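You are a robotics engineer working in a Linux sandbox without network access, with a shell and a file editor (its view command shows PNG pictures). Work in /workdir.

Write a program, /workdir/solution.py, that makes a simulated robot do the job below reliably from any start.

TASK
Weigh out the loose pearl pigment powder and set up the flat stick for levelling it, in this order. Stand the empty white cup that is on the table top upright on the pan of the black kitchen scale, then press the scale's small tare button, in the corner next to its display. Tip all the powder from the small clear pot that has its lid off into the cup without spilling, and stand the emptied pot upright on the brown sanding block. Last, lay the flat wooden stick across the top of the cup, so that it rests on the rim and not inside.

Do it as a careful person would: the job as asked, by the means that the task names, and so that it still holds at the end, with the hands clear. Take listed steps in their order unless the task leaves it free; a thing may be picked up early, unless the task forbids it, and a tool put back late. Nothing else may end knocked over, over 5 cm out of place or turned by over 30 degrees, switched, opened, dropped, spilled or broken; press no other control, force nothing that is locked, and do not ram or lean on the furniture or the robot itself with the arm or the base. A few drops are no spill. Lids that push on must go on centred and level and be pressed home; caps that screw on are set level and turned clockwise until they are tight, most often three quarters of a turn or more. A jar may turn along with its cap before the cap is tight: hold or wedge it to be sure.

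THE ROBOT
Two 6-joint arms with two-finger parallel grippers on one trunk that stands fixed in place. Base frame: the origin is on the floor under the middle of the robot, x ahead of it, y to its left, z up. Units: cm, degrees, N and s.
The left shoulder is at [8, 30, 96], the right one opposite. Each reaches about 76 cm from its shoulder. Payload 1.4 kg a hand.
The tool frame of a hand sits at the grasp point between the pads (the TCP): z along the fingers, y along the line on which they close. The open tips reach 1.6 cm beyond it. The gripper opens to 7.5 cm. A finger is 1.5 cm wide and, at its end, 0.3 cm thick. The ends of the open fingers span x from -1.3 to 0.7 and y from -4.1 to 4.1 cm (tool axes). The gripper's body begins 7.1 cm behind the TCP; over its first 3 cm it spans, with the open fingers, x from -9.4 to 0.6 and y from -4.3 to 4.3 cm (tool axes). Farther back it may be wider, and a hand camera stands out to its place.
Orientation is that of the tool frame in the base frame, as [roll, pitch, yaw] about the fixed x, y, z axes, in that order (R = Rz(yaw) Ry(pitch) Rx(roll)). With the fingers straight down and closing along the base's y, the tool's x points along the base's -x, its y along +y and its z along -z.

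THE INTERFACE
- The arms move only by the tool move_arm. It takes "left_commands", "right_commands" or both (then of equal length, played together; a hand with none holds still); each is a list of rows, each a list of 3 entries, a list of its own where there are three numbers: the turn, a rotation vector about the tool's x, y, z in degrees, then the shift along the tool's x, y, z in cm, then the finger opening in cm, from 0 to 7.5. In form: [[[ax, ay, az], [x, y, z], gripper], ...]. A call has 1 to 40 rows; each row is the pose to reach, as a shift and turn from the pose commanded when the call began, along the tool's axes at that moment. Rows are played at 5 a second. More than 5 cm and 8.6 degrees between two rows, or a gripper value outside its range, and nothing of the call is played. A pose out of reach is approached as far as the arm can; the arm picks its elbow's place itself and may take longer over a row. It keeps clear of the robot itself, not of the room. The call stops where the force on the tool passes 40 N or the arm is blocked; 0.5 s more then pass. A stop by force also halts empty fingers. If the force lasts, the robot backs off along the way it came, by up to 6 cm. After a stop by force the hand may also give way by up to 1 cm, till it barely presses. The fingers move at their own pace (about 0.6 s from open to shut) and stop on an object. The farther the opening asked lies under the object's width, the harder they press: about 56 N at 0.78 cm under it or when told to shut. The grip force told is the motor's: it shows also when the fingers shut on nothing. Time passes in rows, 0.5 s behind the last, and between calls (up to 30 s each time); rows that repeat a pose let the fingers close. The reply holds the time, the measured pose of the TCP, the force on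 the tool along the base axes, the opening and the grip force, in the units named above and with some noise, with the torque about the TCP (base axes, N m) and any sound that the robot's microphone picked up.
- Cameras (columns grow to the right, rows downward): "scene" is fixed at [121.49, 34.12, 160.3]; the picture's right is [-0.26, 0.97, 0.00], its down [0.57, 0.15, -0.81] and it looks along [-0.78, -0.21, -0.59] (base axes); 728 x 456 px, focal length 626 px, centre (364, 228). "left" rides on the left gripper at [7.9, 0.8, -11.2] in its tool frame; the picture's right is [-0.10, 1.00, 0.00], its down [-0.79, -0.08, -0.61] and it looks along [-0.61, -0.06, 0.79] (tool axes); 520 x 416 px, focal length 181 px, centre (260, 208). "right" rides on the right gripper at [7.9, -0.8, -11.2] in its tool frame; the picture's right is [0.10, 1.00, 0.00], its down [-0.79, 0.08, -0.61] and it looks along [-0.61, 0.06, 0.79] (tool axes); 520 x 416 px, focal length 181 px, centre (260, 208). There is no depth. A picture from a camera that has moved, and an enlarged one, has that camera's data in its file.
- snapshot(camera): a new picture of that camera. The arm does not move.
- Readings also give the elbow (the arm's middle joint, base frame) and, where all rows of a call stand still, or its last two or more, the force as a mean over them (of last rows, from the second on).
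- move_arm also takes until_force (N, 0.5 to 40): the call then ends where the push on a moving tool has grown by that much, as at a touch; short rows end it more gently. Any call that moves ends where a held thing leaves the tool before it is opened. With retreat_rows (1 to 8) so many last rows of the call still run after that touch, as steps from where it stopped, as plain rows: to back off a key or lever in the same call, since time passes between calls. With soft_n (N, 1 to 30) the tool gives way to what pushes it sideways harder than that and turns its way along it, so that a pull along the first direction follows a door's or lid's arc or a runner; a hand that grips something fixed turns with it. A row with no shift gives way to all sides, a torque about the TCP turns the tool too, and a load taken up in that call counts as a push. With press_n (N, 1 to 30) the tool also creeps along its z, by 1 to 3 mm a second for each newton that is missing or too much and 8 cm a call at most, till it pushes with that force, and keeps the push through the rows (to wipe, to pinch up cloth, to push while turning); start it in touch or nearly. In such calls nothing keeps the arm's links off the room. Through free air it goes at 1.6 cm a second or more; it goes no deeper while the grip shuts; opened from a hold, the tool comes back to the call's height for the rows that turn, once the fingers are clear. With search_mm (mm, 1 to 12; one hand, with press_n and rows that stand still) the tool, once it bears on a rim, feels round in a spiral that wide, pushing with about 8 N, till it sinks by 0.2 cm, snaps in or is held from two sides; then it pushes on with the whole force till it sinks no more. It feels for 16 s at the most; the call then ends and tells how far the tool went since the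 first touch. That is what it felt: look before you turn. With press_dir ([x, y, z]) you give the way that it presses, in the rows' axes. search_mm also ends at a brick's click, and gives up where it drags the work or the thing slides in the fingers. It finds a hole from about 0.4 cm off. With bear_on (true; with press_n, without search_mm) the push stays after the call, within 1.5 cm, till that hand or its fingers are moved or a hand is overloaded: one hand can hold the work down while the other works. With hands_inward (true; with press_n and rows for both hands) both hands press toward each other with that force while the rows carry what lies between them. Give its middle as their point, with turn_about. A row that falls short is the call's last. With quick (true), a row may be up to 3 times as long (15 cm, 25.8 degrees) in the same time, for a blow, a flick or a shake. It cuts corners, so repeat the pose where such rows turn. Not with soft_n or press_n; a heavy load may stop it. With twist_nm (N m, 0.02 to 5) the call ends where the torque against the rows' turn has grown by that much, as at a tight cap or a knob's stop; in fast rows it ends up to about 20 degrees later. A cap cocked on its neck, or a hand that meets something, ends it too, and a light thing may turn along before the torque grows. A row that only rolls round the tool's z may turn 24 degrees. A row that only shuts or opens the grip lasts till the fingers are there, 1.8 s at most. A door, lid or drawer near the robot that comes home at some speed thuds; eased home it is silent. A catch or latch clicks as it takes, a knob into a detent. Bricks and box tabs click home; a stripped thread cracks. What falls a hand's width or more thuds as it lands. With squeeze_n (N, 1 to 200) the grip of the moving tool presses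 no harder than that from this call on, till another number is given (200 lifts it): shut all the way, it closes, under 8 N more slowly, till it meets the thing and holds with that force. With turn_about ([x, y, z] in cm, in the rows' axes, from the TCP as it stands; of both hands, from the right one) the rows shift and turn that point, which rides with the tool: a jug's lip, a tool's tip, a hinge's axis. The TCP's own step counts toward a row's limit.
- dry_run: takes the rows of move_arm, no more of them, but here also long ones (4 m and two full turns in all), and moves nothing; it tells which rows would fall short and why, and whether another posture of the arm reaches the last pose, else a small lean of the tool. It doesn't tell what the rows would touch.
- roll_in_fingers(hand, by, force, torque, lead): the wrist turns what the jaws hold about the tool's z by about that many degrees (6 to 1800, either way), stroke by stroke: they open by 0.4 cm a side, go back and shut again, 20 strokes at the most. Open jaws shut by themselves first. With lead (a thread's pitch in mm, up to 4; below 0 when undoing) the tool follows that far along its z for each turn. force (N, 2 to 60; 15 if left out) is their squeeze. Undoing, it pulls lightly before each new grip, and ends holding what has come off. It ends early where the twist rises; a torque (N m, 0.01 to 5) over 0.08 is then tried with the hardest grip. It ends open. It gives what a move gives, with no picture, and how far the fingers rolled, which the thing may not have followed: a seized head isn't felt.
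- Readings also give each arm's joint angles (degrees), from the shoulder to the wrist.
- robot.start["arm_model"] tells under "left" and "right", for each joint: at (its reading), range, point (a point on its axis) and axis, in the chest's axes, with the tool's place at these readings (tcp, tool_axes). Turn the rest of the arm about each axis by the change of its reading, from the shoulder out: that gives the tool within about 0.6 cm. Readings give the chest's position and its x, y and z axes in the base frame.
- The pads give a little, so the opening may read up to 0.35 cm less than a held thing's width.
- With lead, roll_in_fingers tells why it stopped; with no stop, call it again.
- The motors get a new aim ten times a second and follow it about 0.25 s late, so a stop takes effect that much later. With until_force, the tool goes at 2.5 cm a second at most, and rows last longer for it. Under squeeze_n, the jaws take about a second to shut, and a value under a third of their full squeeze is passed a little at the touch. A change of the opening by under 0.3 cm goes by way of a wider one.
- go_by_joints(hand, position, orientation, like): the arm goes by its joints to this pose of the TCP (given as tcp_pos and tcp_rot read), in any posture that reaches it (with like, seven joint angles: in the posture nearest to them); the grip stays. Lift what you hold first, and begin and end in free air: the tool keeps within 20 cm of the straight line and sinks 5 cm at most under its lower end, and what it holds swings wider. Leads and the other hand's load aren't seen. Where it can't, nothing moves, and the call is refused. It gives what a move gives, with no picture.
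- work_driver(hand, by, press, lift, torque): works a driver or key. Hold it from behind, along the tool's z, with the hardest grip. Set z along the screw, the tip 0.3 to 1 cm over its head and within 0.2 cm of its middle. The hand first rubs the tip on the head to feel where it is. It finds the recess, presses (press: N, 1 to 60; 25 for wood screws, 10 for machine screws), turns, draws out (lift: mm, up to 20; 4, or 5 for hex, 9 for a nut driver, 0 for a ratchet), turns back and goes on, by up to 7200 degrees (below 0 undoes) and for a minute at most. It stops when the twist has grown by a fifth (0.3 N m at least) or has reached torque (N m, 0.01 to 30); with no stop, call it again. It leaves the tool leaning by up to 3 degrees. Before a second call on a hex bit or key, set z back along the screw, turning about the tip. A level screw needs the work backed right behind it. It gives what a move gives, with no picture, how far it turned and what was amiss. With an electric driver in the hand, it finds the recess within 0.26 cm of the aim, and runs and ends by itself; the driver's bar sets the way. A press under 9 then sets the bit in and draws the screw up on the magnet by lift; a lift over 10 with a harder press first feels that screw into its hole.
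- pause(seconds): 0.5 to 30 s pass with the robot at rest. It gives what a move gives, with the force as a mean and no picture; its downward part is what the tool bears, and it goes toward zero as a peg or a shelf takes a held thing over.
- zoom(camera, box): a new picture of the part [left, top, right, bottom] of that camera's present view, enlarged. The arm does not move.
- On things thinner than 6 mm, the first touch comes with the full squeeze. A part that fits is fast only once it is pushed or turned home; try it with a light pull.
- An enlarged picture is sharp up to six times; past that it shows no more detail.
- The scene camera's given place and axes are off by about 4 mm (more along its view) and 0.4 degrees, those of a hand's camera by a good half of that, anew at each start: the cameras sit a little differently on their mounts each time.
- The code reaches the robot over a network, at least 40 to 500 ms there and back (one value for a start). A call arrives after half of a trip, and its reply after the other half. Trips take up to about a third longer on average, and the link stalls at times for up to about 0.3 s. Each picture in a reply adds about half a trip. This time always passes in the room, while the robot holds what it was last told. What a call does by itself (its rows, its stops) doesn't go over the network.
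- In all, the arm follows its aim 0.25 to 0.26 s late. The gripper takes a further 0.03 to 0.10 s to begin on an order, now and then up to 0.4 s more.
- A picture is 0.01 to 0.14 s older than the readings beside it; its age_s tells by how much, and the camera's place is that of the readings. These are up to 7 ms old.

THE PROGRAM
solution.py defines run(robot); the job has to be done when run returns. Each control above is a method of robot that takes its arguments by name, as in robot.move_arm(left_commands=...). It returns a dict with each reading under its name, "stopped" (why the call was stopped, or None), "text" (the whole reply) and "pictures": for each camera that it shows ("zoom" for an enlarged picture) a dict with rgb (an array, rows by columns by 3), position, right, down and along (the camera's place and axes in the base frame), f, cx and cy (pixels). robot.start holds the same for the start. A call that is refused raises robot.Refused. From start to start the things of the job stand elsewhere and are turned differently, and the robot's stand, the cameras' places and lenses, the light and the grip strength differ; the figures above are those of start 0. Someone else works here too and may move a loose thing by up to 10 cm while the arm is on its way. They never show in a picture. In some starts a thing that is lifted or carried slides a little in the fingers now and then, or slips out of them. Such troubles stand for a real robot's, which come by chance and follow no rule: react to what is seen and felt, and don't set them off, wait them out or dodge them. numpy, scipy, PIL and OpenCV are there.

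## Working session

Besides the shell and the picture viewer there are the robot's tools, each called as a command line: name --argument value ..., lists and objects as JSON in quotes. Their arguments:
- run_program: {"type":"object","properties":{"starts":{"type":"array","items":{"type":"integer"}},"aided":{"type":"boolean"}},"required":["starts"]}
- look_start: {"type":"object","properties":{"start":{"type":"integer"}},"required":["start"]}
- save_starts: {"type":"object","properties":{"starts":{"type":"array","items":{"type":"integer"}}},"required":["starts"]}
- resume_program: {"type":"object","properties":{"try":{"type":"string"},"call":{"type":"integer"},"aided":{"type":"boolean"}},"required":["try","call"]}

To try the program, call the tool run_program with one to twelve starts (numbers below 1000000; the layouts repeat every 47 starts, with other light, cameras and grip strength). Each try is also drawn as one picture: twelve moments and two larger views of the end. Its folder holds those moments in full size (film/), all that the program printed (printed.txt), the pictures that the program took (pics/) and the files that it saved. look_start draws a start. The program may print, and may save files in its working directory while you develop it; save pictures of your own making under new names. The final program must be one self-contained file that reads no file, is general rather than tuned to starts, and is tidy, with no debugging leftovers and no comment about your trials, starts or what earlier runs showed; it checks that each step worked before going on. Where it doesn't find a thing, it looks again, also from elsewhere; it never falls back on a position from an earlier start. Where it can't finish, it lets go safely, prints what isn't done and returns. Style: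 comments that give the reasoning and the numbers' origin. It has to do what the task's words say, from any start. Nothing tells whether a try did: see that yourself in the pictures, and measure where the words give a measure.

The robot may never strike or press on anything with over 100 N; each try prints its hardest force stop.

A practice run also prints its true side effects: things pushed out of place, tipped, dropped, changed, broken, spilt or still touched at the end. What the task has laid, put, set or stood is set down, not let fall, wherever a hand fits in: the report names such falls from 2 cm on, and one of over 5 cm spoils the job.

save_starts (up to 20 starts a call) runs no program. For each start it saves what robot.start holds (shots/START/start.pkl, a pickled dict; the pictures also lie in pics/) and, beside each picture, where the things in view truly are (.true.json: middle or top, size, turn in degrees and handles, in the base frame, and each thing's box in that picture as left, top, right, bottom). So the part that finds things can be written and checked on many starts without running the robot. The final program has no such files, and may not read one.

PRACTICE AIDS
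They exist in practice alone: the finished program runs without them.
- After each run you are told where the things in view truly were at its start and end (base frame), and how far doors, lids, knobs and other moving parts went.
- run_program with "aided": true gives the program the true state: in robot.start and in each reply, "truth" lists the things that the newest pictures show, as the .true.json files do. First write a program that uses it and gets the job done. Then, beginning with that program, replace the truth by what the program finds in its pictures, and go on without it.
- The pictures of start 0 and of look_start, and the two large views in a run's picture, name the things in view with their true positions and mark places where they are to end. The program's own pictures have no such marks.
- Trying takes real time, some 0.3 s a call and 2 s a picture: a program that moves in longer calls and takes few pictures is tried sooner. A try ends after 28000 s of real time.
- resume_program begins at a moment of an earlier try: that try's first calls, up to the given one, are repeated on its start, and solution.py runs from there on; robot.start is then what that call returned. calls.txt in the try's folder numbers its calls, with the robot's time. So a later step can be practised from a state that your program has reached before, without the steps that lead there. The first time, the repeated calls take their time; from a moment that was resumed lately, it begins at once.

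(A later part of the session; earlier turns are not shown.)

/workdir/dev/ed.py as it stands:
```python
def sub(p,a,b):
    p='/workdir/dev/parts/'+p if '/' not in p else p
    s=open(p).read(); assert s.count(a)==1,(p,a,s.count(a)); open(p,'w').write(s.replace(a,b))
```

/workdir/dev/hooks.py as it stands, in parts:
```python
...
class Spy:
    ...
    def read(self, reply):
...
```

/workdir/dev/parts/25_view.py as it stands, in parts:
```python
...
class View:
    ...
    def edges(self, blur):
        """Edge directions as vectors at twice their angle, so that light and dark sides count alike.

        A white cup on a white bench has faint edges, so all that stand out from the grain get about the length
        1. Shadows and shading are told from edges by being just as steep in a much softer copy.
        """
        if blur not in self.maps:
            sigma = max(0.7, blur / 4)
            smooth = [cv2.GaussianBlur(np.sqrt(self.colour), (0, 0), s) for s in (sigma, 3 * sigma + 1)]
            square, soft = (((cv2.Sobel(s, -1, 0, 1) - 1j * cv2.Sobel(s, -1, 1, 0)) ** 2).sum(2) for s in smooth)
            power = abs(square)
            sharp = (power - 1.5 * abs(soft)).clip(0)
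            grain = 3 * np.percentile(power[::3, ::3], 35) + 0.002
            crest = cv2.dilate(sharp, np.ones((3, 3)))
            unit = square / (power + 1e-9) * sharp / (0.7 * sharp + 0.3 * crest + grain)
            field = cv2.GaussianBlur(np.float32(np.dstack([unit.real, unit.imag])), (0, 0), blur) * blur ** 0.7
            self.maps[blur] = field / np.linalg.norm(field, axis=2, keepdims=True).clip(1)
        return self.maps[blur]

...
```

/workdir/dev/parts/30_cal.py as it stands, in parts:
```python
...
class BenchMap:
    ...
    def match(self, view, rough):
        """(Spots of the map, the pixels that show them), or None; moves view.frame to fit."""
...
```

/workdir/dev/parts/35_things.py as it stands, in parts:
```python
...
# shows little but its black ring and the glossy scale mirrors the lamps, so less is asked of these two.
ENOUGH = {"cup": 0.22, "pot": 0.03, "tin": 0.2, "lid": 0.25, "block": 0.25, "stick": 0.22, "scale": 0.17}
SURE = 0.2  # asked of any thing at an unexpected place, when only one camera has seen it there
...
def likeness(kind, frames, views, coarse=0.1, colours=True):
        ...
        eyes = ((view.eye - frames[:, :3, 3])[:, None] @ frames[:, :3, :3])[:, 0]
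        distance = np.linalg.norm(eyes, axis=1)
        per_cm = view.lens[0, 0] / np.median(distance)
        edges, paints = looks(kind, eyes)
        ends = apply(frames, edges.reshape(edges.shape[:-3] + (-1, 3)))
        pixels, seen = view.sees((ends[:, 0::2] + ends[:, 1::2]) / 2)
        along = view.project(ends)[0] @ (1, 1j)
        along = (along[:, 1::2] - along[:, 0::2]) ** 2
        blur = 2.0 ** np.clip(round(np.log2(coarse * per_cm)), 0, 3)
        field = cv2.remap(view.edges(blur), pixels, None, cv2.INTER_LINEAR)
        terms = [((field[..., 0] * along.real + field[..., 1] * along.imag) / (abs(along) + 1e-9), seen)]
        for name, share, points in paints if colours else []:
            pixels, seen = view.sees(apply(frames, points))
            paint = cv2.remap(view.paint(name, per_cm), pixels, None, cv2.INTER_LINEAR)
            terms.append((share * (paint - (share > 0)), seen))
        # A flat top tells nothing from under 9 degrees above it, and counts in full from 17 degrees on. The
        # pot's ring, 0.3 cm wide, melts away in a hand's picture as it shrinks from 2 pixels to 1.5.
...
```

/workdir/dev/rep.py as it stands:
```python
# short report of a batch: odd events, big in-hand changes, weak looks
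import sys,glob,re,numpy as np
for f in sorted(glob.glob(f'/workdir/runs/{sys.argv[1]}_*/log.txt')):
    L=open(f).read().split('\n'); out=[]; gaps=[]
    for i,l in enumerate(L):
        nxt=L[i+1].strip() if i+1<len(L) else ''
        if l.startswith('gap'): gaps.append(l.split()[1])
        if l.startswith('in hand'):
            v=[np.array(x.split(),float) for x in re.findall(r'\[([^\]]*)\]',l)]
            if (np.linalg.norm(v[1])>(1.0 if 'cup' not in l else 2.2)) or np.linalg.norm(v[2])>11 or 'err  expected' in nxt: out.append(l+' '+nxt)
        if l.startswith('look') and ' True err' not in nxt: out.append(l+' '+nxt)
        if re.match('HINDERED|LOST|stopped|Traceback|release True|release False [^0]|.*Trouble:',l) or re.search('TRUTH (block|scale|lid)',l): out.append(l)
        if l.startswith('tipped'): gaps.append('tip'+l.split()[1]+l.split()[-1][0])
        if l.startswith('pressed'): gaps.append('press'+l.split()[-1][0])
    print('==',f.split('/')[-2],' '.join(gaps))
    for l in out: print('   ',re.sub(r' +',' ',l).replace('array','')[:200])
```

```bash
cd /workdir; ls -d runs/032*; for d in runs/032*; do echo $d $(ls $d | wc -l); tail -2 $d/log.txt 2>/dev/null | cut -c1-160; done; free -m; df -h /workdir /tmp; du -sh runs; ps aux --sort=-rss | head -5; cat /sys/fs/cgroup/memory.events 2>/dev/null; cat /sys/fs/cgroup/memory.peak /sys/fs/cgroup/memory.max 2>/dev/null
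```

```text
runs/032_start117
runs/032_start121
runs/032_start136
runs/032_start48
runs/032_start70
runs/032_start74
runs/032_start84
runs/032_start89
runs/032_start95
runs/032_start117 5
cal [27, 29, 33, 41, 33, 47, 40, 34, 41, 22, 26, 53, 49] [1.38 1.96 1.14 0.94 1.25 2.33 1.63 1.5  0.8  1.48 0.78 0.94 0.79]
route right [0.   4.63] [ 3.91 14.89]
runs/032_start121 5
no match right
route right [0.   8.44] [ 8.21 13.44]
runs/032_start136 42
     #49 call 167 t=458 True err [-0.15 -0.11  0.  ]
END cpu 323.600583412 MB 621
runs/032_start48 6
confirmed pot 0.348608725239516
plan 21.7907574121016 left of 44
runs/032_start70 6
     #16 call 47 t=133 err [ 0.55 -0.63  0.  ]
confirmed pot 0.2878957626599493
runs/032_start74 5
cal [23, 29, 35, 22, 18, 30, 28, 23, 20, 28, 38, 30, 24, 37, 18, 27] [1.66 1.24 1.17 1.17 5.74 1.26 1.88 1.62 2.98 2.27 1.68 3.83 1.91 1.92 1.32 1.95]
route right [0.   7.14] [11.78  7.14]
runs/032_start84 5
cal [17, 20, 13, 22, 20, 19, 22, 16, 15, 29, 24, 17, 21, 29, 11, 14] [2.03 1.84 2.42 2.02 2.3  2.16 1.59 1.28 0.63 1.68 1.96 3.16 1.5  1.57 0.94 1.66]
route right [0.   4.24] [11.14  4.24]
runs/032_start89 5
seek stick [(array([ 52.99,  27.62, 101.8 ]), 0.52, np.False_)]
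     #13 call 47 t=129 err [-0.01 -0.18  0.  ]
runs/032_start95 5
cal [41, 31, 42, 29, 33, 78, 44, 45, 33, 36, 28, 57, 61, 46, 53, 47] [1.57 1.49 1.71 0.99 1.78 2.04 1.3  1.12 0.78 1.22 1.54 1.63 0.9  1.02 1.67 2.44]
route right [0.   6.28] [12.27  6.28]
               total        used        free      shared  buff/cache   available
Mem:            3984         361        3562          13         291        3623
Swap:              0           0           0
Filesystem      Size  Used Avail Use% Mounted on
/dev/vda        252G  7.4G   74G  10% /
/dev/vda        252G  7.4G   74G  10% /
5.7G	runs
USER       PID %CPU %MEM    VSZ   RSS TTY      STAT START   TIME COMMAND
root         1  0.3  0.3  66488 14252 ?        S<Ll Dec22   2:13 /process_api --firecracker-init --addr 0.0.0.0:2024 --max-ws-buffer-size 32768 --block-local-connections --log-vsock-port 5002 --control-vsock-port 5001 --listen-vsock-port 2024 --tcp-readiness-only --auth-required
agent    15556  0.0  0.1   7112  4232 ?        R    04:02   0:00 ps aux --sort=-rss
agent      446  0.0  0.0   6132  3380 ?        Ss   Dec22   0:00 bash /dev/fd/3
```

```bash
cd /workdir; python3 - <<'EOF'
exec(open('/workdir/dev/ed.py').read())
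sub('35_things.py',"blur = 2.0 ** np.clip(round(np.log2(coarse * per_cm)), 0, 3)","blur = 2 ** int(np.clip(round(np.log2(coarse * per_cm)), 0, 3))")
sub('25_view.py',"grain = 3 * np.percentile(power[::3, ::3], 35) + 0.002","grain = 3 * float(np.percentile(power[::3, ::3], 35)) + 0.002")
EOF
python3 dev/t36.py 029_start84 | tail -5; sh dev/build.sh; rm -rf runs/00* runs/01[0-4]* ; du -sh runs
```

```text
no block 308 308 18.2
True [ 61.33 -31.66  90.  ] 0.30981260095097696
again 352 352 27.2
end 352 352 27.3
{2: (dtype('float32'), (912, 1456, 2)), ('warm', 0): (dtype('float32'), (912, 1456)), 1: (dtype('float32'), (912, 1456, 2)), ('pale', 0): (dtype('float32'), (912, 1456)), 4: (dtype('float32'), (912, 1456, 2)), ('dark', 0): (dtype('float32'), (912, 1456)), 8: (dtype('float32'), (912, 1456, 2)), ('line', 9): (dtype('float32'), (912, 1456)), ('line', 11): (dtype('float32'), (912, 1456))} float32 float32
4.8G	runs
```

run_program --starts '[89,70,48,74,84,117,95,121]' --aided true

```text
start 89: the program ran to its end; ended at 381 s after 166 calls; force stops 0; side effects: none; picture: runs/033_start89/film.png
truly, at the start (base frame, cm): mixing cup middle [74.6, 9.6, 94.7], turned -27.0 degrees; kitchen scale pan top [57.8, 2.8, 91.8], turned -90.0 degrees; kitchen scale tare button middle [47.4, -2.7, 91.9], slid to -0.0 (shut 0.0, open 0.2); pearl pigment pot middle [59.0, -15.9, 104.0], turned -86.0 degrees; sanding block middle [49.1, -30.4, 91.5], turned 131.0 degrees; stir stick middle [53.0, 27.8, 101.9], turned -105.0 degrees; lid middle [47.0, -14.2, 90.5], turned -90.0 degrees; gloss paint tin middle [53.0, 27.8, 95.9], turned -90.0 degrees; mixing drawer middle [61.5, -36.8, 76.5], slid to 0.0 (shut 0.0, open 38.0); gloss paint tin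 middle [60.0, -14.2, 95.9], turned -90.0 degrees; glove drawer middle [61.4, 14.5, 76.5], slid to 0.0 (shut 0.0, open 38.0); kitchen scale middle [56.0, 2.8, 90.9], turned -90.0 degrees
truly, at the end (base frame, cm): mixing cup middle [57.0, 3.1, 96.5], turned -28.0 degrees; kitchen scale pan top [57.8, 2.8, 91.8], turned -90.0 degrees; kitchen scale tare button middle [47.4, -2.7, 91.9], slid to -0.0 (shut 0.0, open 0.2); pearl pigment pot middle [49.6, -30.4, 95.2], turned -71.0 degrees; sanding block middle [49.1, -30.4, 91.5], turned 131.0 degrees; stir stick middle [56.6, 3.2, 101.4], turned -105.0 degrees
truly, parts that move: kitchen scale tare button slides from 0 (shut) to 2 (open) mm: -0 at the start, -0 to 2 on the way, -0 at the end; mixing drawer slides from 0 (shut) to 380 (open) mm: 0 at the start, 0 to 0 on the way, 0 at the end; glove drawer slides from 0 (shut) to 380 (open) mm: 0 at the start, 0 to 0 on the way, 0 at the end; heat gun fan turns from 0 (shut) to 360 (open) degrees: 0 at the start, 0 to 0 on the way, 0 at the end
Done: the powder is in the tared cup, the pot is on the block and the stick lies across the rim.

start 70: the program ran to its end; ended at 443 s after 178 calls; force stops 0; side effects: none; picture: runs/033_start70/film.png
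truly, at the start (base frame, cm): mixing cup middle [77.0, 16.9, 94.7], turned -96.0 degrees; kitchen scale pan top [57.8, 4.7, 91.8], turned -90.0 degrees; kitchen scale tare button middle [47.4, -0.8, 91.9], slid to -0.0 (shut 0.0, open 0.2); pearl pigment pot middle [61.5, -12.0, 104.0], turned -97.0 degrees; sanding block middle [62.1, -26.9, 91.5], turned 110.0 degrees; stir stick middle [53.0, 29.7, 101.9], turned -105.0 degrees; gloss paint tin middle [53.0, 29.7, 95.9], turned -90.0 degrees; lid middle [47.0, -12.3, 90.5], turned -90.0 degrees; gloss paint tin middle [60.0, -12.3, 95.9], turned -90.0 degrees; kitchen scale middle [56.0, 4.7, 90.9], turned -90.0 degrees; mixing drawer middle [61.5, -46.8, 76.5], slid to 0.0 (shut 0.0, open 38.0); glove drawer middle [61.4, 4.5, 76.5], slid to 0.0 (shut 0.0, open 38.0)
truly, at the end (base frame, cm): mixing cup middle [57.7, 4.5, 96.5], turned -93.0 degrees; kitchen scale pan top [57.8, 4.7, 91.8], turned -90.0 degrees; kitchen scale tare button middle [47.4, -0.8, 91.9], slid to -0.0 (shut 0.0, open 0.2); pearl pigment pot middle [61.9, -27.2, 95.2], turned -84.0 degrees; sanding block middle [62.1, -26.9, 91.5], turned 110.0 degrees; stir stick middle [57.3, 4.2, 101.4], turned -104.0 degrees
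truly, parts that move: kitchen scale tare button slides from 0 (shut) to 2 (open) mm: -0 at the start, -0 to 1.4 on the way, -0 at the end; mixing drawer slides from 0 (shut) to 380 (open) mm: 0 at the start, 0 to 0 on the way, 0 at the end; glove drawer slides from 0 (shut) to 380 (open) mm: 0 at the start, 0 to 0 on the way, 0 at the end
Done: the powder is in the tared cup, the pot is on the block and the stick lies across the rim.

start 48: the program ran to its end; ended at 467 s after 162 calls; force stops 0; side effects: none; picture: runs/033_start48/film.png
truly, at the start (base frame, cm): mixing cup middle [72.7, 1.8, 94.7], turned -8.0 degrees; kitchen scale pan top [52.8, -12.2, 91.8], turned -90.0 degrees; kitchen scale tare button middle [42.4, -17.7, 91.9], slid to -0.0 (shut 0.0, open 0.2); pearl pigment pot middle [56.2, -28.6, 104.0], turned 143.0 degrees; sanding block middle [51.2, -42.4, 91.5], turned -138.0 degrees; stir stick middle [48.0, 12.8, 101.9], turned -105.0 degrees; lid middle [42.0, -29.2, 90.5], turned -90.0 degrees; gloss paint tin middle [55.0, -29.2, 95.9], turned -90.0 degrees; gloss paint tin middle [48.0, 12.8, 95.9], turned -90.0 degrees; kitchen scale middle [51.0, -12.2, 90.9], turned -90.0 degrees; glove drawer middle [56.4, -10.5, 76.5], slid to 0.0 (shut 0.0, open 38.0); clamp drawer middle [56.5, 50.2, 76.5], slid to 0.0 (shut 0.0, open 38.0); mixing drawer middle [56.5, -61.8, 76.5], slid to 0.0 (shut 0.0, open 38.0)
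truly, at the end (base frame, cm): mixing cup middle [52.4, -12.3, 96.5], turned 7.0 degrees; kitchen scale pan top [52.8, -12.2, 91.8], turned -90.0 degrees; kitchen scale tare button middle [42.4, -17.7, 91.9], slid to -0.0 (shut 0.0, open 0.2); pearl pigment pot middle [51.3, -42.3, 95.2], turned 172.0 degrees; sanding block middle [51.2, -42.4, 91.5], turned -138.0 degrees; stir stick middle [52.9, -13.0, 101.4], turned -104.0 degrees; lid middle [42.0, -29.2, 90.5], turned -90.0 degrees
truly, parts that move: kitchen scale tare button slides from 0 (shut) to 2 (open) mm: -0 at the start, -0 to 1.6 on the way, -0 at the end; glove drawer slides from 0 (shut) to 380 (open) mm: 0 at the start, 0 to 0 on the way, 0 at the end; clamp drawer slides from 0 (shut) to 380 (open) mm: 0 at the start, 0 to 0 on the way, 0 at the end; mixing drawer slides from 0 (shut) to 380 (open) mm: 0 at the start, 0 to 0 on the way, 0 at the end; cam clamp lever turns from 0 (shut) to 90 (open) degrees: 0 at the start, 0 to 0 on the way, 0 at the end
Done: the powder is in the tared cup, the pot is on the block and the stick lies across the rim.

start 74: the program ran to its end; ended at 399 s after 163 calls; force stops 0; side effects: none; picture: runs/033_start74/film.png
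truly, at the start (base frame, cm): mixing cup middle [73.3, 8.2, 94.7], turned 26.0 degrees; kitchen scale pan top [52.8, -5.4, 91.8], turned -90.0 degrees; kitchen scale tare button middle [42.4, -10.9, 91.9], slid to -0.0 (shut 0.0, open 0.2); pearl pigment pot middle [53.2, -23.1, 104.0], turned -20.0 degrees; sanding block middle [50.1, -47.1, 91.5], turned 81.0 degrees; stir stick middle [48.0, 19.6, 101.9], turned -105.0 degrees; lid middle [42.0, -22.4, 90.5], turned -90.0 degrees; gloss paint tin middle [48.0, 19.6, 95.9], turned -90.0 degrees; gloss paint tin middle [55.0, -22.4, 95.9], turned -90.0 degrees; mixing drawer middle [56.5, -41.8, 76.5], slid to 0.0 (shut 0.0, open 38.0); kitchen scale middle [51.0, -5.4, 90.9], turned -90.0 degrees; glove drawer middle [56.4, 9.5, 76.5], slid to 0.0 (shut 0.0, open 38.0)
truly, at the end (base frame, cm): mixing cup middle [52.2, -5.4, 96.5], turned 37.0 degrees; kitchen scale pan top [52.8, -5.4, 91.8], turned -90.0 degrees; kitchen scale tare button middle [42.4, -10.9, 91.9], slid to -0.0 (shut 0.0, open 0.2); pearl pigment pot middle [50.3, -47.2, 95.2], turned -92.0 degrees; sanding block middle [50.1, -47.1, 91.5], turned 81.0 degrees; stir stick middle [52.6, -5.6, 101.4], turned -105.0 degrees; lid middle [42.0, -22.4, 90.5], turned -90.0 degrees
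truly, parts that move: kitchen scale tare button slides from 0 (shut) to 2 (open) mm: -0 at the start, -0 to 2 on the way, -0 at the end; mixing drawer slides from 0 (shut) to 380 (open) mm: 0 at the start, 0 to 0 on the way, 0 at the end; glove drawer slides from 0 (shut) to 380 (open) mm: 0 at the start, 0 to 0 on the way, 0 at the end; heat gun fan turns from 0 (shut) to 360 (open) degrees: 0 at the start, 0 to 0 on the way, 0 at the end
Done: the powder is in the tared cup, the pot is on the block and the stick lies across the rim.

start 84: the program ran to its end; ended at 447 s after 176 calls; force stops 0; side effects: none; picture: runs/033_start84/film.png
truly, at the start (base frame, cm): mixing cup middle [76.6, 12.6, 94.7], turned -4.0 degrees; kitchen scale pan top [57.8, 2.2, 91.8], turned -90.0 degrees; kitchen scale tare button middle [47.4, -3.3, 91.9], slid to -0.0 (shut 0.0, open 0.2); pearl pigment pot middle [57.9, -13.7, 104.0], turned 4.0 degrees; sanding block middle [61.9, -31.8, 91.5], turned 125.0 degrees; stir stick middle [53.0, 27.2, 101.9], turned -105.0 degrees; lid middle [47.0, -14.8, 90.5], turned -90.0 degrees; gloss paint tin middle [53.0, 27.2, 95.9], turned -90.0 degrees; gloss paint tin middle [60.0, -14.8, 95.9], turned -90.0 degrees; glove drawer middle [61.4, -15.5, 76.5], slid to 0.0 (shut 0.0, open 38.0); clamp drawer middle [61.5, 45.2, 76.5], slid to 0.0 (shut 0.0, open 38.0); kitchen scale middle [56.0, 2.2, 90.9], turned -90.0 degrees
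truly, at the end (base frame, cm): mixing cup middle [58.2, 1.9, 96.5], turned -4.0 degrees; kitchen scale pan top [57.8, 2.2, 91.8], turned -90.0 degrees; kitchen scale tare button middle [47.4, -3.3, 91.9], slid to -0.0 (shut 0.0, open 0.2); pearl pigment pot middle [61.3, -32.1, 95.2], turned -33.0 degrees; sanding block middle [61.7, -31.9, 91.5], turned 126.0 degrees; stir stick middle [58.7, 1.8, 101.4], turned -115.0 degrees
truly, parts that move: kitchen scale tare button slides from 0 (shut) to 2 (open) mm: -0 at the start, -0 to 0.6 on the way, -0 at the end; glove drawer slides from 0 (shut) to 380 (open) mm: 0 at the start, 0 to 0 on the way, 0 at the end; clamp drawer slides from 0 (shut) to 380 (open) mm: 0 at the start, 0 to 0 on the way, 0 at the end
Done: the powder is in the tared cup, the pot is on the block and the stick lies across the rim.

start 117: the program ran to its end; ended at 423 s after 174 calls; force stops 0; side effects: none; picture: runs/033_start117/film.png
truly, at the start (base frame, cm): mixing cup middle [77.0, 16.9, 94.7], turned -96.0 degrees; kitchen scale pan top [57.8, 4.7, 91.8], turned -90.0 degrees; kitchen scale tare button middle [47.4, -0.8, 91.9], slid to -0.0 (shut 0.0, open 0.2); pearl pigment pot middle [61.5, -12.0, 104.0], turned -97.0 degrees; sanding block middle [62.1, -26.9, 91.5], turned 110.0 degrees; stir stick middle [53.0, 29.7, 101.9], turned -105.0 degrees; gloss paint tin middle [53.0, 29.7, 95.9], turned -90.0 degrees; lid middle [47.0, -12.3, 90.5], turned -90.0 degrees; gloss paint tin middle [60.0, -12.3, 95.9], turned -90.0 degrees; kitchen scale middle [56.0, 4.7, 90.9], turned -90.0 degrees; mixing drawer middle [61.5, -46.8, 76.5], slid to 0.0 (shut 0.0, open 38.0); glove drawer middle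 [61.4, 4.5, 76.5], slid to 0.0 (shut 0.0, open 38.0)
truly, at the end (base frame, cm): mixing cup middle [58.0, 4.6, 96.5], turned -91.0 degrees; kitchen scale pan top [57.8, 4.7, 91.8], turned -90.0 degrees; kitchen scale tare button middle [47.4, -0.8, 91.9], slid to -0.0 (shut 0.0, open 0.2); pearl pigment pot middle [62.0, -26.8, 95.2], turned -73.0 degrees; sanding block middle [62.1, -26.9, 91.5], turned 110.0 degrees; stir stick middle [58.1, 4.1, 101.4], turned -105.0 degrees
truly, parts that move: kitchen scale tare button slides from 0 (shut) to 2 (open) mm: -0 at the start, -0 to 1.3 on the way, -0 at the end; mixing drawer slides from 0 (shut) to 380 (open) mm: 0 at the start, 0 to 0 on the way, 0 at the end; glove drawer slides from 0 (shut) to 380 (open) mm: 0 at the start, 0 to 0 on the way, 0 at the end
Done: the powder is in the tared cup, the pot is on the block and the stick lies across the rim.

start 95: the program ran to its end; ended at 424 s after 167 calls; force stops 0; side effects: none; picture: runs/033_start95/film.png
truly, at the start (base frame, cm): mixing cup middle [72.7, 1.8, 94.7], turned -8.0 degrees; kitchen scale pan top [52.8, -12.2, 91.8], turned -90.0 degrees; kitchen scale tare button middle [42.4, -17.7, 91.9], slid to -0.0 (shut 0.0, open 0.2); pearl pigment pot middle [56.2, -28.6, 104.0], turned 143.0 degrees; sanding block middle [51.2, -42.4, 91.5], turned -138.0 degrees; stir stick middle [48.0, 12.8, 101.9], turned -105.0 degrees; lid middle [42.0, -29.2, 90.5], turned -90.0 degrees; gloss paint tin middle [48.0, 12.8, 95.9], turned -90.0 degrees; gloss paint tin middle [55.0, -29.2, 95.9], turned -90.0 degrees; kitchen scale middle [51.0, -12.2, 90.9], turned -90.0 degrees; glove drawer middle [56.4, -10.5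, 76.5], slid to 0.0 (shut 0.0, open 38.0); clamp drawer middle [56.5, 50.2, 76.5], slid to 0.0 (shut 0.0, open 38.0); mixing drawer middle [56.5, -61.8, 76.5], slid to 0.0 (shut 0.0, open 38.0)
truly, at the end (base frame, cm): mixing cup middle [52.9, -12.6, 96.5], turned 7.0 degrees; kitchen scale pan top [52.8, -12.2, 91.8], turned -90.0 degrees; kitchen scale tare button middle [42.4, -17.7, 91.9], slid to -0.0 (shut 0.0, open 0.2); pearl pigment pot middle [51.1, -42.4, 95.2], turned 162.0 degrees; sanding block middle [51.2, -42.4, 91.5], turned -138.0 degrees; stir stick middle [53.0, -13.2, 101.4], turned -105.0 degrees; lid middle [42.0, -29.2, 90.5], turned -90.0 degrees
truly, parts that move: kitchen scale tare button slides from 0 (shut) to 2 (open) mm: -0 at the start, -0 to 2 on the way, -0 at the end; glove drawer slides from 0 (shut) to 380 (open) mm: 0 at the start, 0 to 0 on the way, 0 at the end; clamp drawer slides from 0 (shut) to 380 (open) mm: 0 at the start, 0 to 0 on the way, 0 at the end; mixing drawer slides from 0 (shut) to 380 (open) mm: 0 at the start, 0 to 0 on the way, 0 at the end; cam clamp lever turns from 0 (shut) to 90 (open) degrees: 0 at the start, 0 to 0 on the way, 0 at the end
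Done: the powder is in the tared cup, the pot is on the block and the stick lies across the rim.

start 121: the program ran to its end; ended at 497 s after 170 calls; force stops 0; side effects: none; picture: runs/033_start121/film.png
truly, at the start (base frame, cm): mixing cup middle [73.3, 8.2, 94.7], turned 26.0 degrees; kitchen scale pan top [52.8, -5.4, 91.8], turned -90.0 degrees; kitchen scale tare button middle [42.4, -10.9, 91.9], slid to -0.0 (shut 0.0, open 0.2); pearl pigment pot middle [53.2, -23.1, 104.0], turned -20.0 degrees; sanding block middle [50.1, -47.1, 91.5], turned 81.0 degrees; stir stick middle [48.0, 19.6, 101.9], turned -105.0 degrees; lid middle [42.0, -22.4, 90.5], turned -90.0 degrees; gloss paint tin middle [48.0, 19.6, 95.9], turned -90.0 degrees; gloss paint tin middle [55.0, -22.4, 95.9], turned -90.0 degrees; mixing drawer middle [56.5, -41.8, 76.5], slid to 0.0 (shut 0.0, open 38.0); kitchen scale middle [51.0, -5.4, 90.9], turned -90.0 degrees; glove drawer middle [56.4, 9.5, 76.5], slid to 0.0 (shut 0.0, open 38.0)
truly, at the end (base frame, cm): mixing cup middle [52.6, -5.6, 96.5], turned 29.0 degrees; kitchen scale pan top [52.8, -5.4, 91.8], turned -90.0 degrees; kitchen scale tare button middle [42.4, -10.9, 91.9], slid to -0.0 (shut 0.0, open 0.2); pearl pigment pot middle [50.1, -47.1, 95.2], turned -112.0 degrees; sanding block middle [50.1, -47.1, 91.5], turned 81.0 degrees; stir stick middle [52.8, -6.0, 101.4], turned -105.0 degrees; lid middle [42.0, -22.4, 90.5], turned -90.0 degrees
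truly, parts that move: kitchen scale tare button slides from 0 (shut) to 2 (open) mm: -0 at the start, -0 to 2 on the way, -0 at the end; mixing drawer slides from 0 (shut) to 380 (open) mm: 0 at the start, 0 to 0 on the way, 0 at the end; glove drawer slides from 0 (shut) to 380 (open) mm: 0 at the start, 0 to 0 on the way, 0 at the end; heat gun fan turns from 0 (shut) to 360 (open) degrees: 0 at the start, 0 to 0 on the way, 0 at the end
Done: the powder is in the tared cup, the pot is on the block and the stick lies across the rim.
```

```bash
cd /workdir; python3 dev/rep.py 033; python3 dev/rep.py 032 | sed -n '/136/,/==.*start48/p'; grep -h "END\|NOT CONF\|RELIEVED" runs/033*/log.txt
```

```text
== 033_start117 0.83 pressT 5.3 tip160T 5.26 0.14
    in hand cup [77.27 15.93 91.04] [ 0.92 -0.45 0.36] [ -1.77 -12.58 -1.17] 0.33 #20 call 62 t=170 err [ 0.92 -0.31 0.01] expected err [ 1.12 -0.07 -0.24]
== 033_start121 0.43 pressT 5.12 tip170T 5.39 0.11
    look pot [ 54.56 -22.31 101.8 ] 0.02 outline 0.3 rise 0.0 #33 call 117 t=355 False err [-0.34 0.12 0. ]
== 033_start48 0.54 pressT 5.2 tip170T 5.31 0.11
== 033_start70 0.8 pressT 5.3 tip160T 5.23 0.14
    in hand cup [78.37 15.29 91.25] [ 1.34 -0.21 -0.06] [ -0.25 -12.64 -1.35] 0.39 #19 call 65 t=171 err [ 1.11 -0.94 -0.2 ] expected err [ 0.89 -0.67 -0.02]
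== 033_start74 0.75 pressT 5.27 tip170T 5.32 0.15
    look block [ 49.18 -47.3 90. ] 0.25 outline 0.3 rise 0.0 #48 call 160 t=397 False err [-0.95 -0.13 0. ]
== 033_start84 0.62 pressT 5.14 tip160T 5.34 0.16
     TRUTH block [ 61.7 -31.9 91.5] [90.0, 93.0] 126.0 0
== 033_start89 0.74 pressT 5.08 tip150T 5.34 0.14
    in hand cup [59.24 2.34 96.52] [1.85 0.09 0.72] [ 1.4 -12.81 1.36] 0.34 #21 call 67 t=174 err [ 0.26 -0.49 -0.16] expected err [-0.52 -0.32 -0.77]
== 033_start95 0.64 pressT 5.23 tip170T 5.36 0.13
== 032_start136 0.7 pressT 5.2 tip150T 5.39 0.14
== 032_start48 
NOT CONFIRMED pot
END cpu 56.878003823 MB 365
END cpu 60.685804714 MB 375
END cpu 50.766060387 MB 338
  settled [-0.16  0.02  0.11] RELIEVED
END cpu 49.840691642 MB 331
NOT CONFIRMED block
END cpu 61.918293292 MB 383
NOT CONFIRMED block
END cpu 57.061271895 MB 401
END cpu 49.706359921 MB 330
END cpu 54.040349292 MB 359
```

View /workdir/runs/033_start84/film.png

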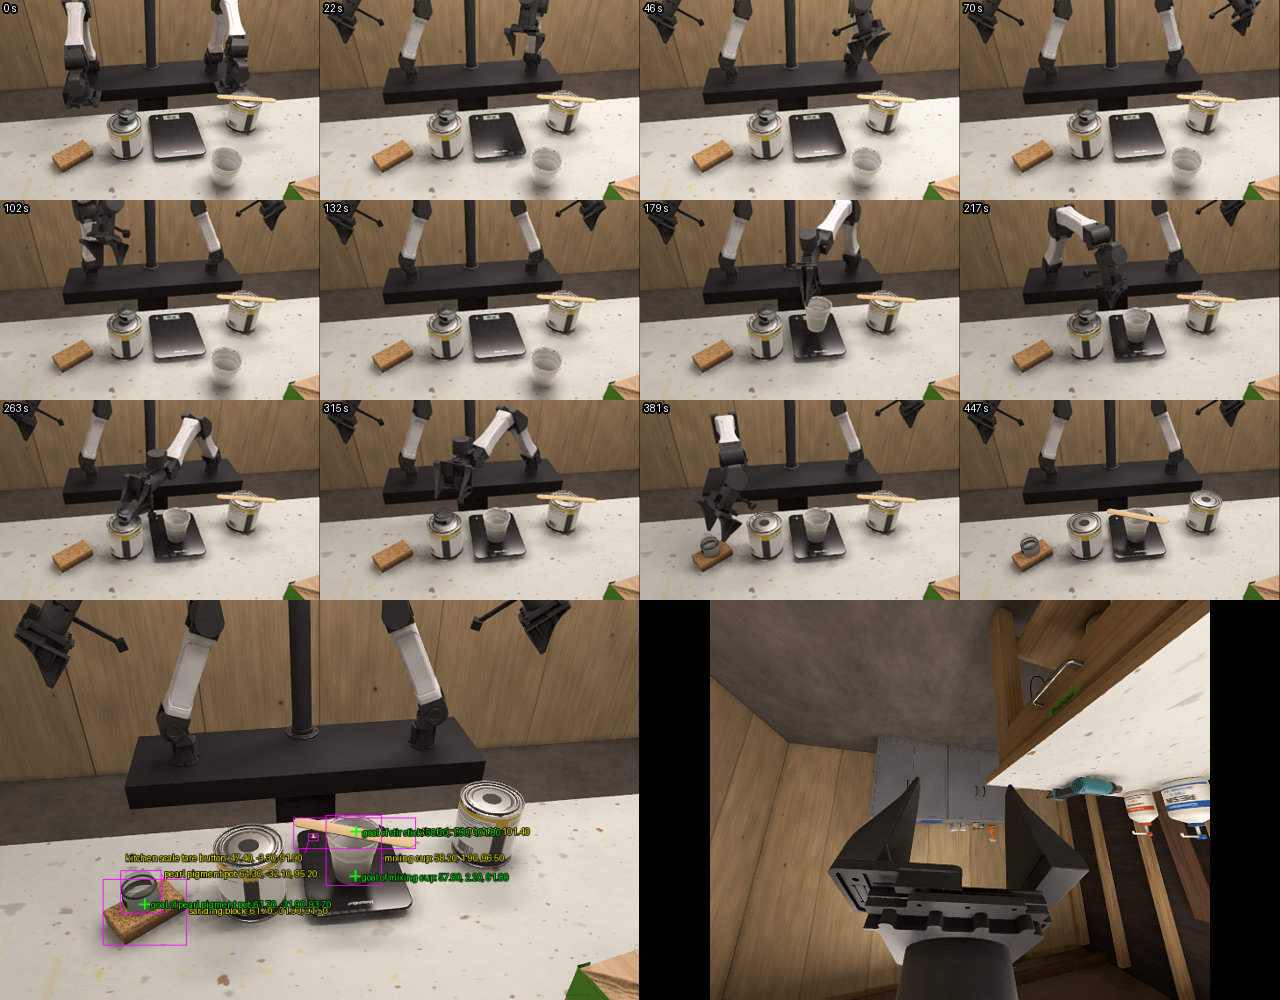

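```bash
cd /workdir; cat > dev/t37.py <<'EOF'
import glob,re,sys,numpy as np,collections
S=collections.defaultdict(list)
for f in sum([glob.glob(f'/workdir/runs/{p}_*/log.txt') for p in sys.argv[1:]],[]):
    for l in open(f):
        m=re.match(r'look (\w+) \[.*\] (\S+) outline (\S+)',l)
        if m: S[m[1]].append((float(m[2]),float(m[3])))
        m=re.match(r'in hand (\w+) .*\] (\S+)$',l)
        if m: S['held '+m[1]].append((float(m[2]),0))
for k,v in S.items():
    v=np.array(v); print(k,len(v),'median',np.median(v[:,0]),'lowest',np.sort(v[:,0])[:10])
EOF
python3 dev/t37.py 022 023 024 025 029 032 033; grep -n "TRUTH block" -B8 -A3 runs/033_start84/log.txt | cut -c1-170; grep -n RELIEVED -B6 -A3 runs/033_start*/log.txt | cut -c1-190
```

```text
cup 317 median 0.38 lowest [-0.23 -0.22 -0.21 -0.21 -0.2  -0.05 -0.05 -0.05 -0.05 -0.04]
held cup 86 median 0.36 lowest [0.26 0.27 0.27 0.27 0.28 0.28 0.29 0.29 0.3  0.3 ]
scale 115 median 0.39 lowest [0.11 0.12 0.15 0.23 0.23 0.24 0.24 0.25 0.25 0.26]
pot 284 median 0.29 lowest [0.02 0.07 0.1  0.11 0.11 0.11 0.11 0.12 0.12 0.12]
held pot 240 median 0.31 lowest [0.   0.06 0.11 0.12 0.13 0.14 0.15 0.15 0.16 0.16]
block 74 median 0.395 lowest [0.21 0.25 0.25 0.27 0.27 0.29 0.29 0.3  0.3  0.3 ]
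stick 144 median 0.54 lowest [0.4  0.42 0.42 0.42 0.43 0.44 0.44 0.45 0.45 0.45]
held stick 72 median 0.54 lowest [0.41 0.42 0.42 0.44 0.45 0.45 0.47 0.47 0.48 0.48]
198-    TRUTH pot [ 61.3 -32.   95.8] [93.6, 98.1] -34.0 1
199-  settled [-0.12 -0.04 -0.21] 
200-    TRUTH pot [ 61.5 -32.   95.3] [93.0, 97.6] -34.0 1
201-  settle [0.11 0.01 0.35] [-0.24 -0.42  0.17] [  7.12  39.42  66.79  37.59 128.45  39.7 ] [0.5, 0.3, 0.0]
202-  settle [ 0.12 -0.08  0.27] [-0.26 -0.31  0.23] [  6.98  39.43  66.9   37.45 128.28  39.67] [6.7, 2.5, 2.1]
203-  settle [0.08 0.14 0.27] [-0.34 -0.31  0.16] [  7.24  39.39  66.96  37.54 128.37  39.82] [1.4, 1.5, 1.7]
204-  settled [ 0.03 -0.13  0.21] 
205-    TRUTH pot [ 61.3 -32.1  95.2] [93.0, 97.4] -33.0 0
206:    TRUTH block [ 61.7 -31.9  91.5] [90.0, 93.0] 126.0 0
207-far pot [ 60.81 -32.13  93.  ] 0.28 near 0.28
208-look pot [ 60.81 -32.13  93.  ] 0.28 outline 0.45 rise -0.44000000000000006
209-     #38 call 146 t=377 True err [-0.49 -0.03  0.  ]
runs/033_start70/log.txt-79-  settle [ 0.43  0.06 -0.58] [-0.15 -0.52  0.05] [ 14.05  63.47  37.59   6.52  87.86 -11.03] [1.5, 0.3, 1.6]
runs/033_start70/log.txt-80-    TRUTH cup [75.9 16.7 95.1] [89.5, 100.6] -96.0 10
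runs/033_start70/log.txt-81-  settle [-0.03  0.08 -1.2 ] [ 0.11  1.58 -0.17] [ 14.14  63.24  37.58   8.89  87.95 -10.96] [-3.6, 1.7, -1.6]
runs/033_start70/log.txt-82-    TRUTH cup [76.4 16.8 94.9] [89.8, 100.0] -96.0 4
runs/033_start70/log.txt-83-  settle [-0.05 -0.01 -0.52] [ 0.28  0.77 -0.06] [ 14.16  62.52  38.11   8.29  87.7  -11.01] [-5.3, 1.6, -1.4]
runs/033_start70/log.txt-84-    TRUTH cup [76.7 16.8 94.7] [90.0, 99.5] -96.0 0
runs/033_start70/log.txt:85:  settled [-0.16  0.02  0.11] RELIEVED
runs/033_start70/log.txt-86-    TRUTH cup [76.1 16.8 95. ] [89.6, 100.4] -87.0 7
runs/033_start70/log.txt-87-gap 0.8
runs/033_start70/log.txt-88-    TRUTH cup [76.4 16.6 96.1] [90.5, 101.7] -92.0 9
```

```bash
cd /workdir; sed -i 's/"lid": 0.25, "block": 0.25, "stick": 0.22/"lid": 0.25, "block": 0.18, "stick": 0.22/' dev/parts/35_things.py; grep -n "^ENOUGH" dev/parts/35_things.py; rm -rf dev/parts_v6; cp -r dev/parts dev/parts_v6; sh dev/build.sh
```

```text
17:ENOUGH = {"cup": 0.22, "pot": 0.03, "tin": 0.2, "lid": 0.25, "block": 0.18, "stick": 0.22, "scale": 0.17}
```

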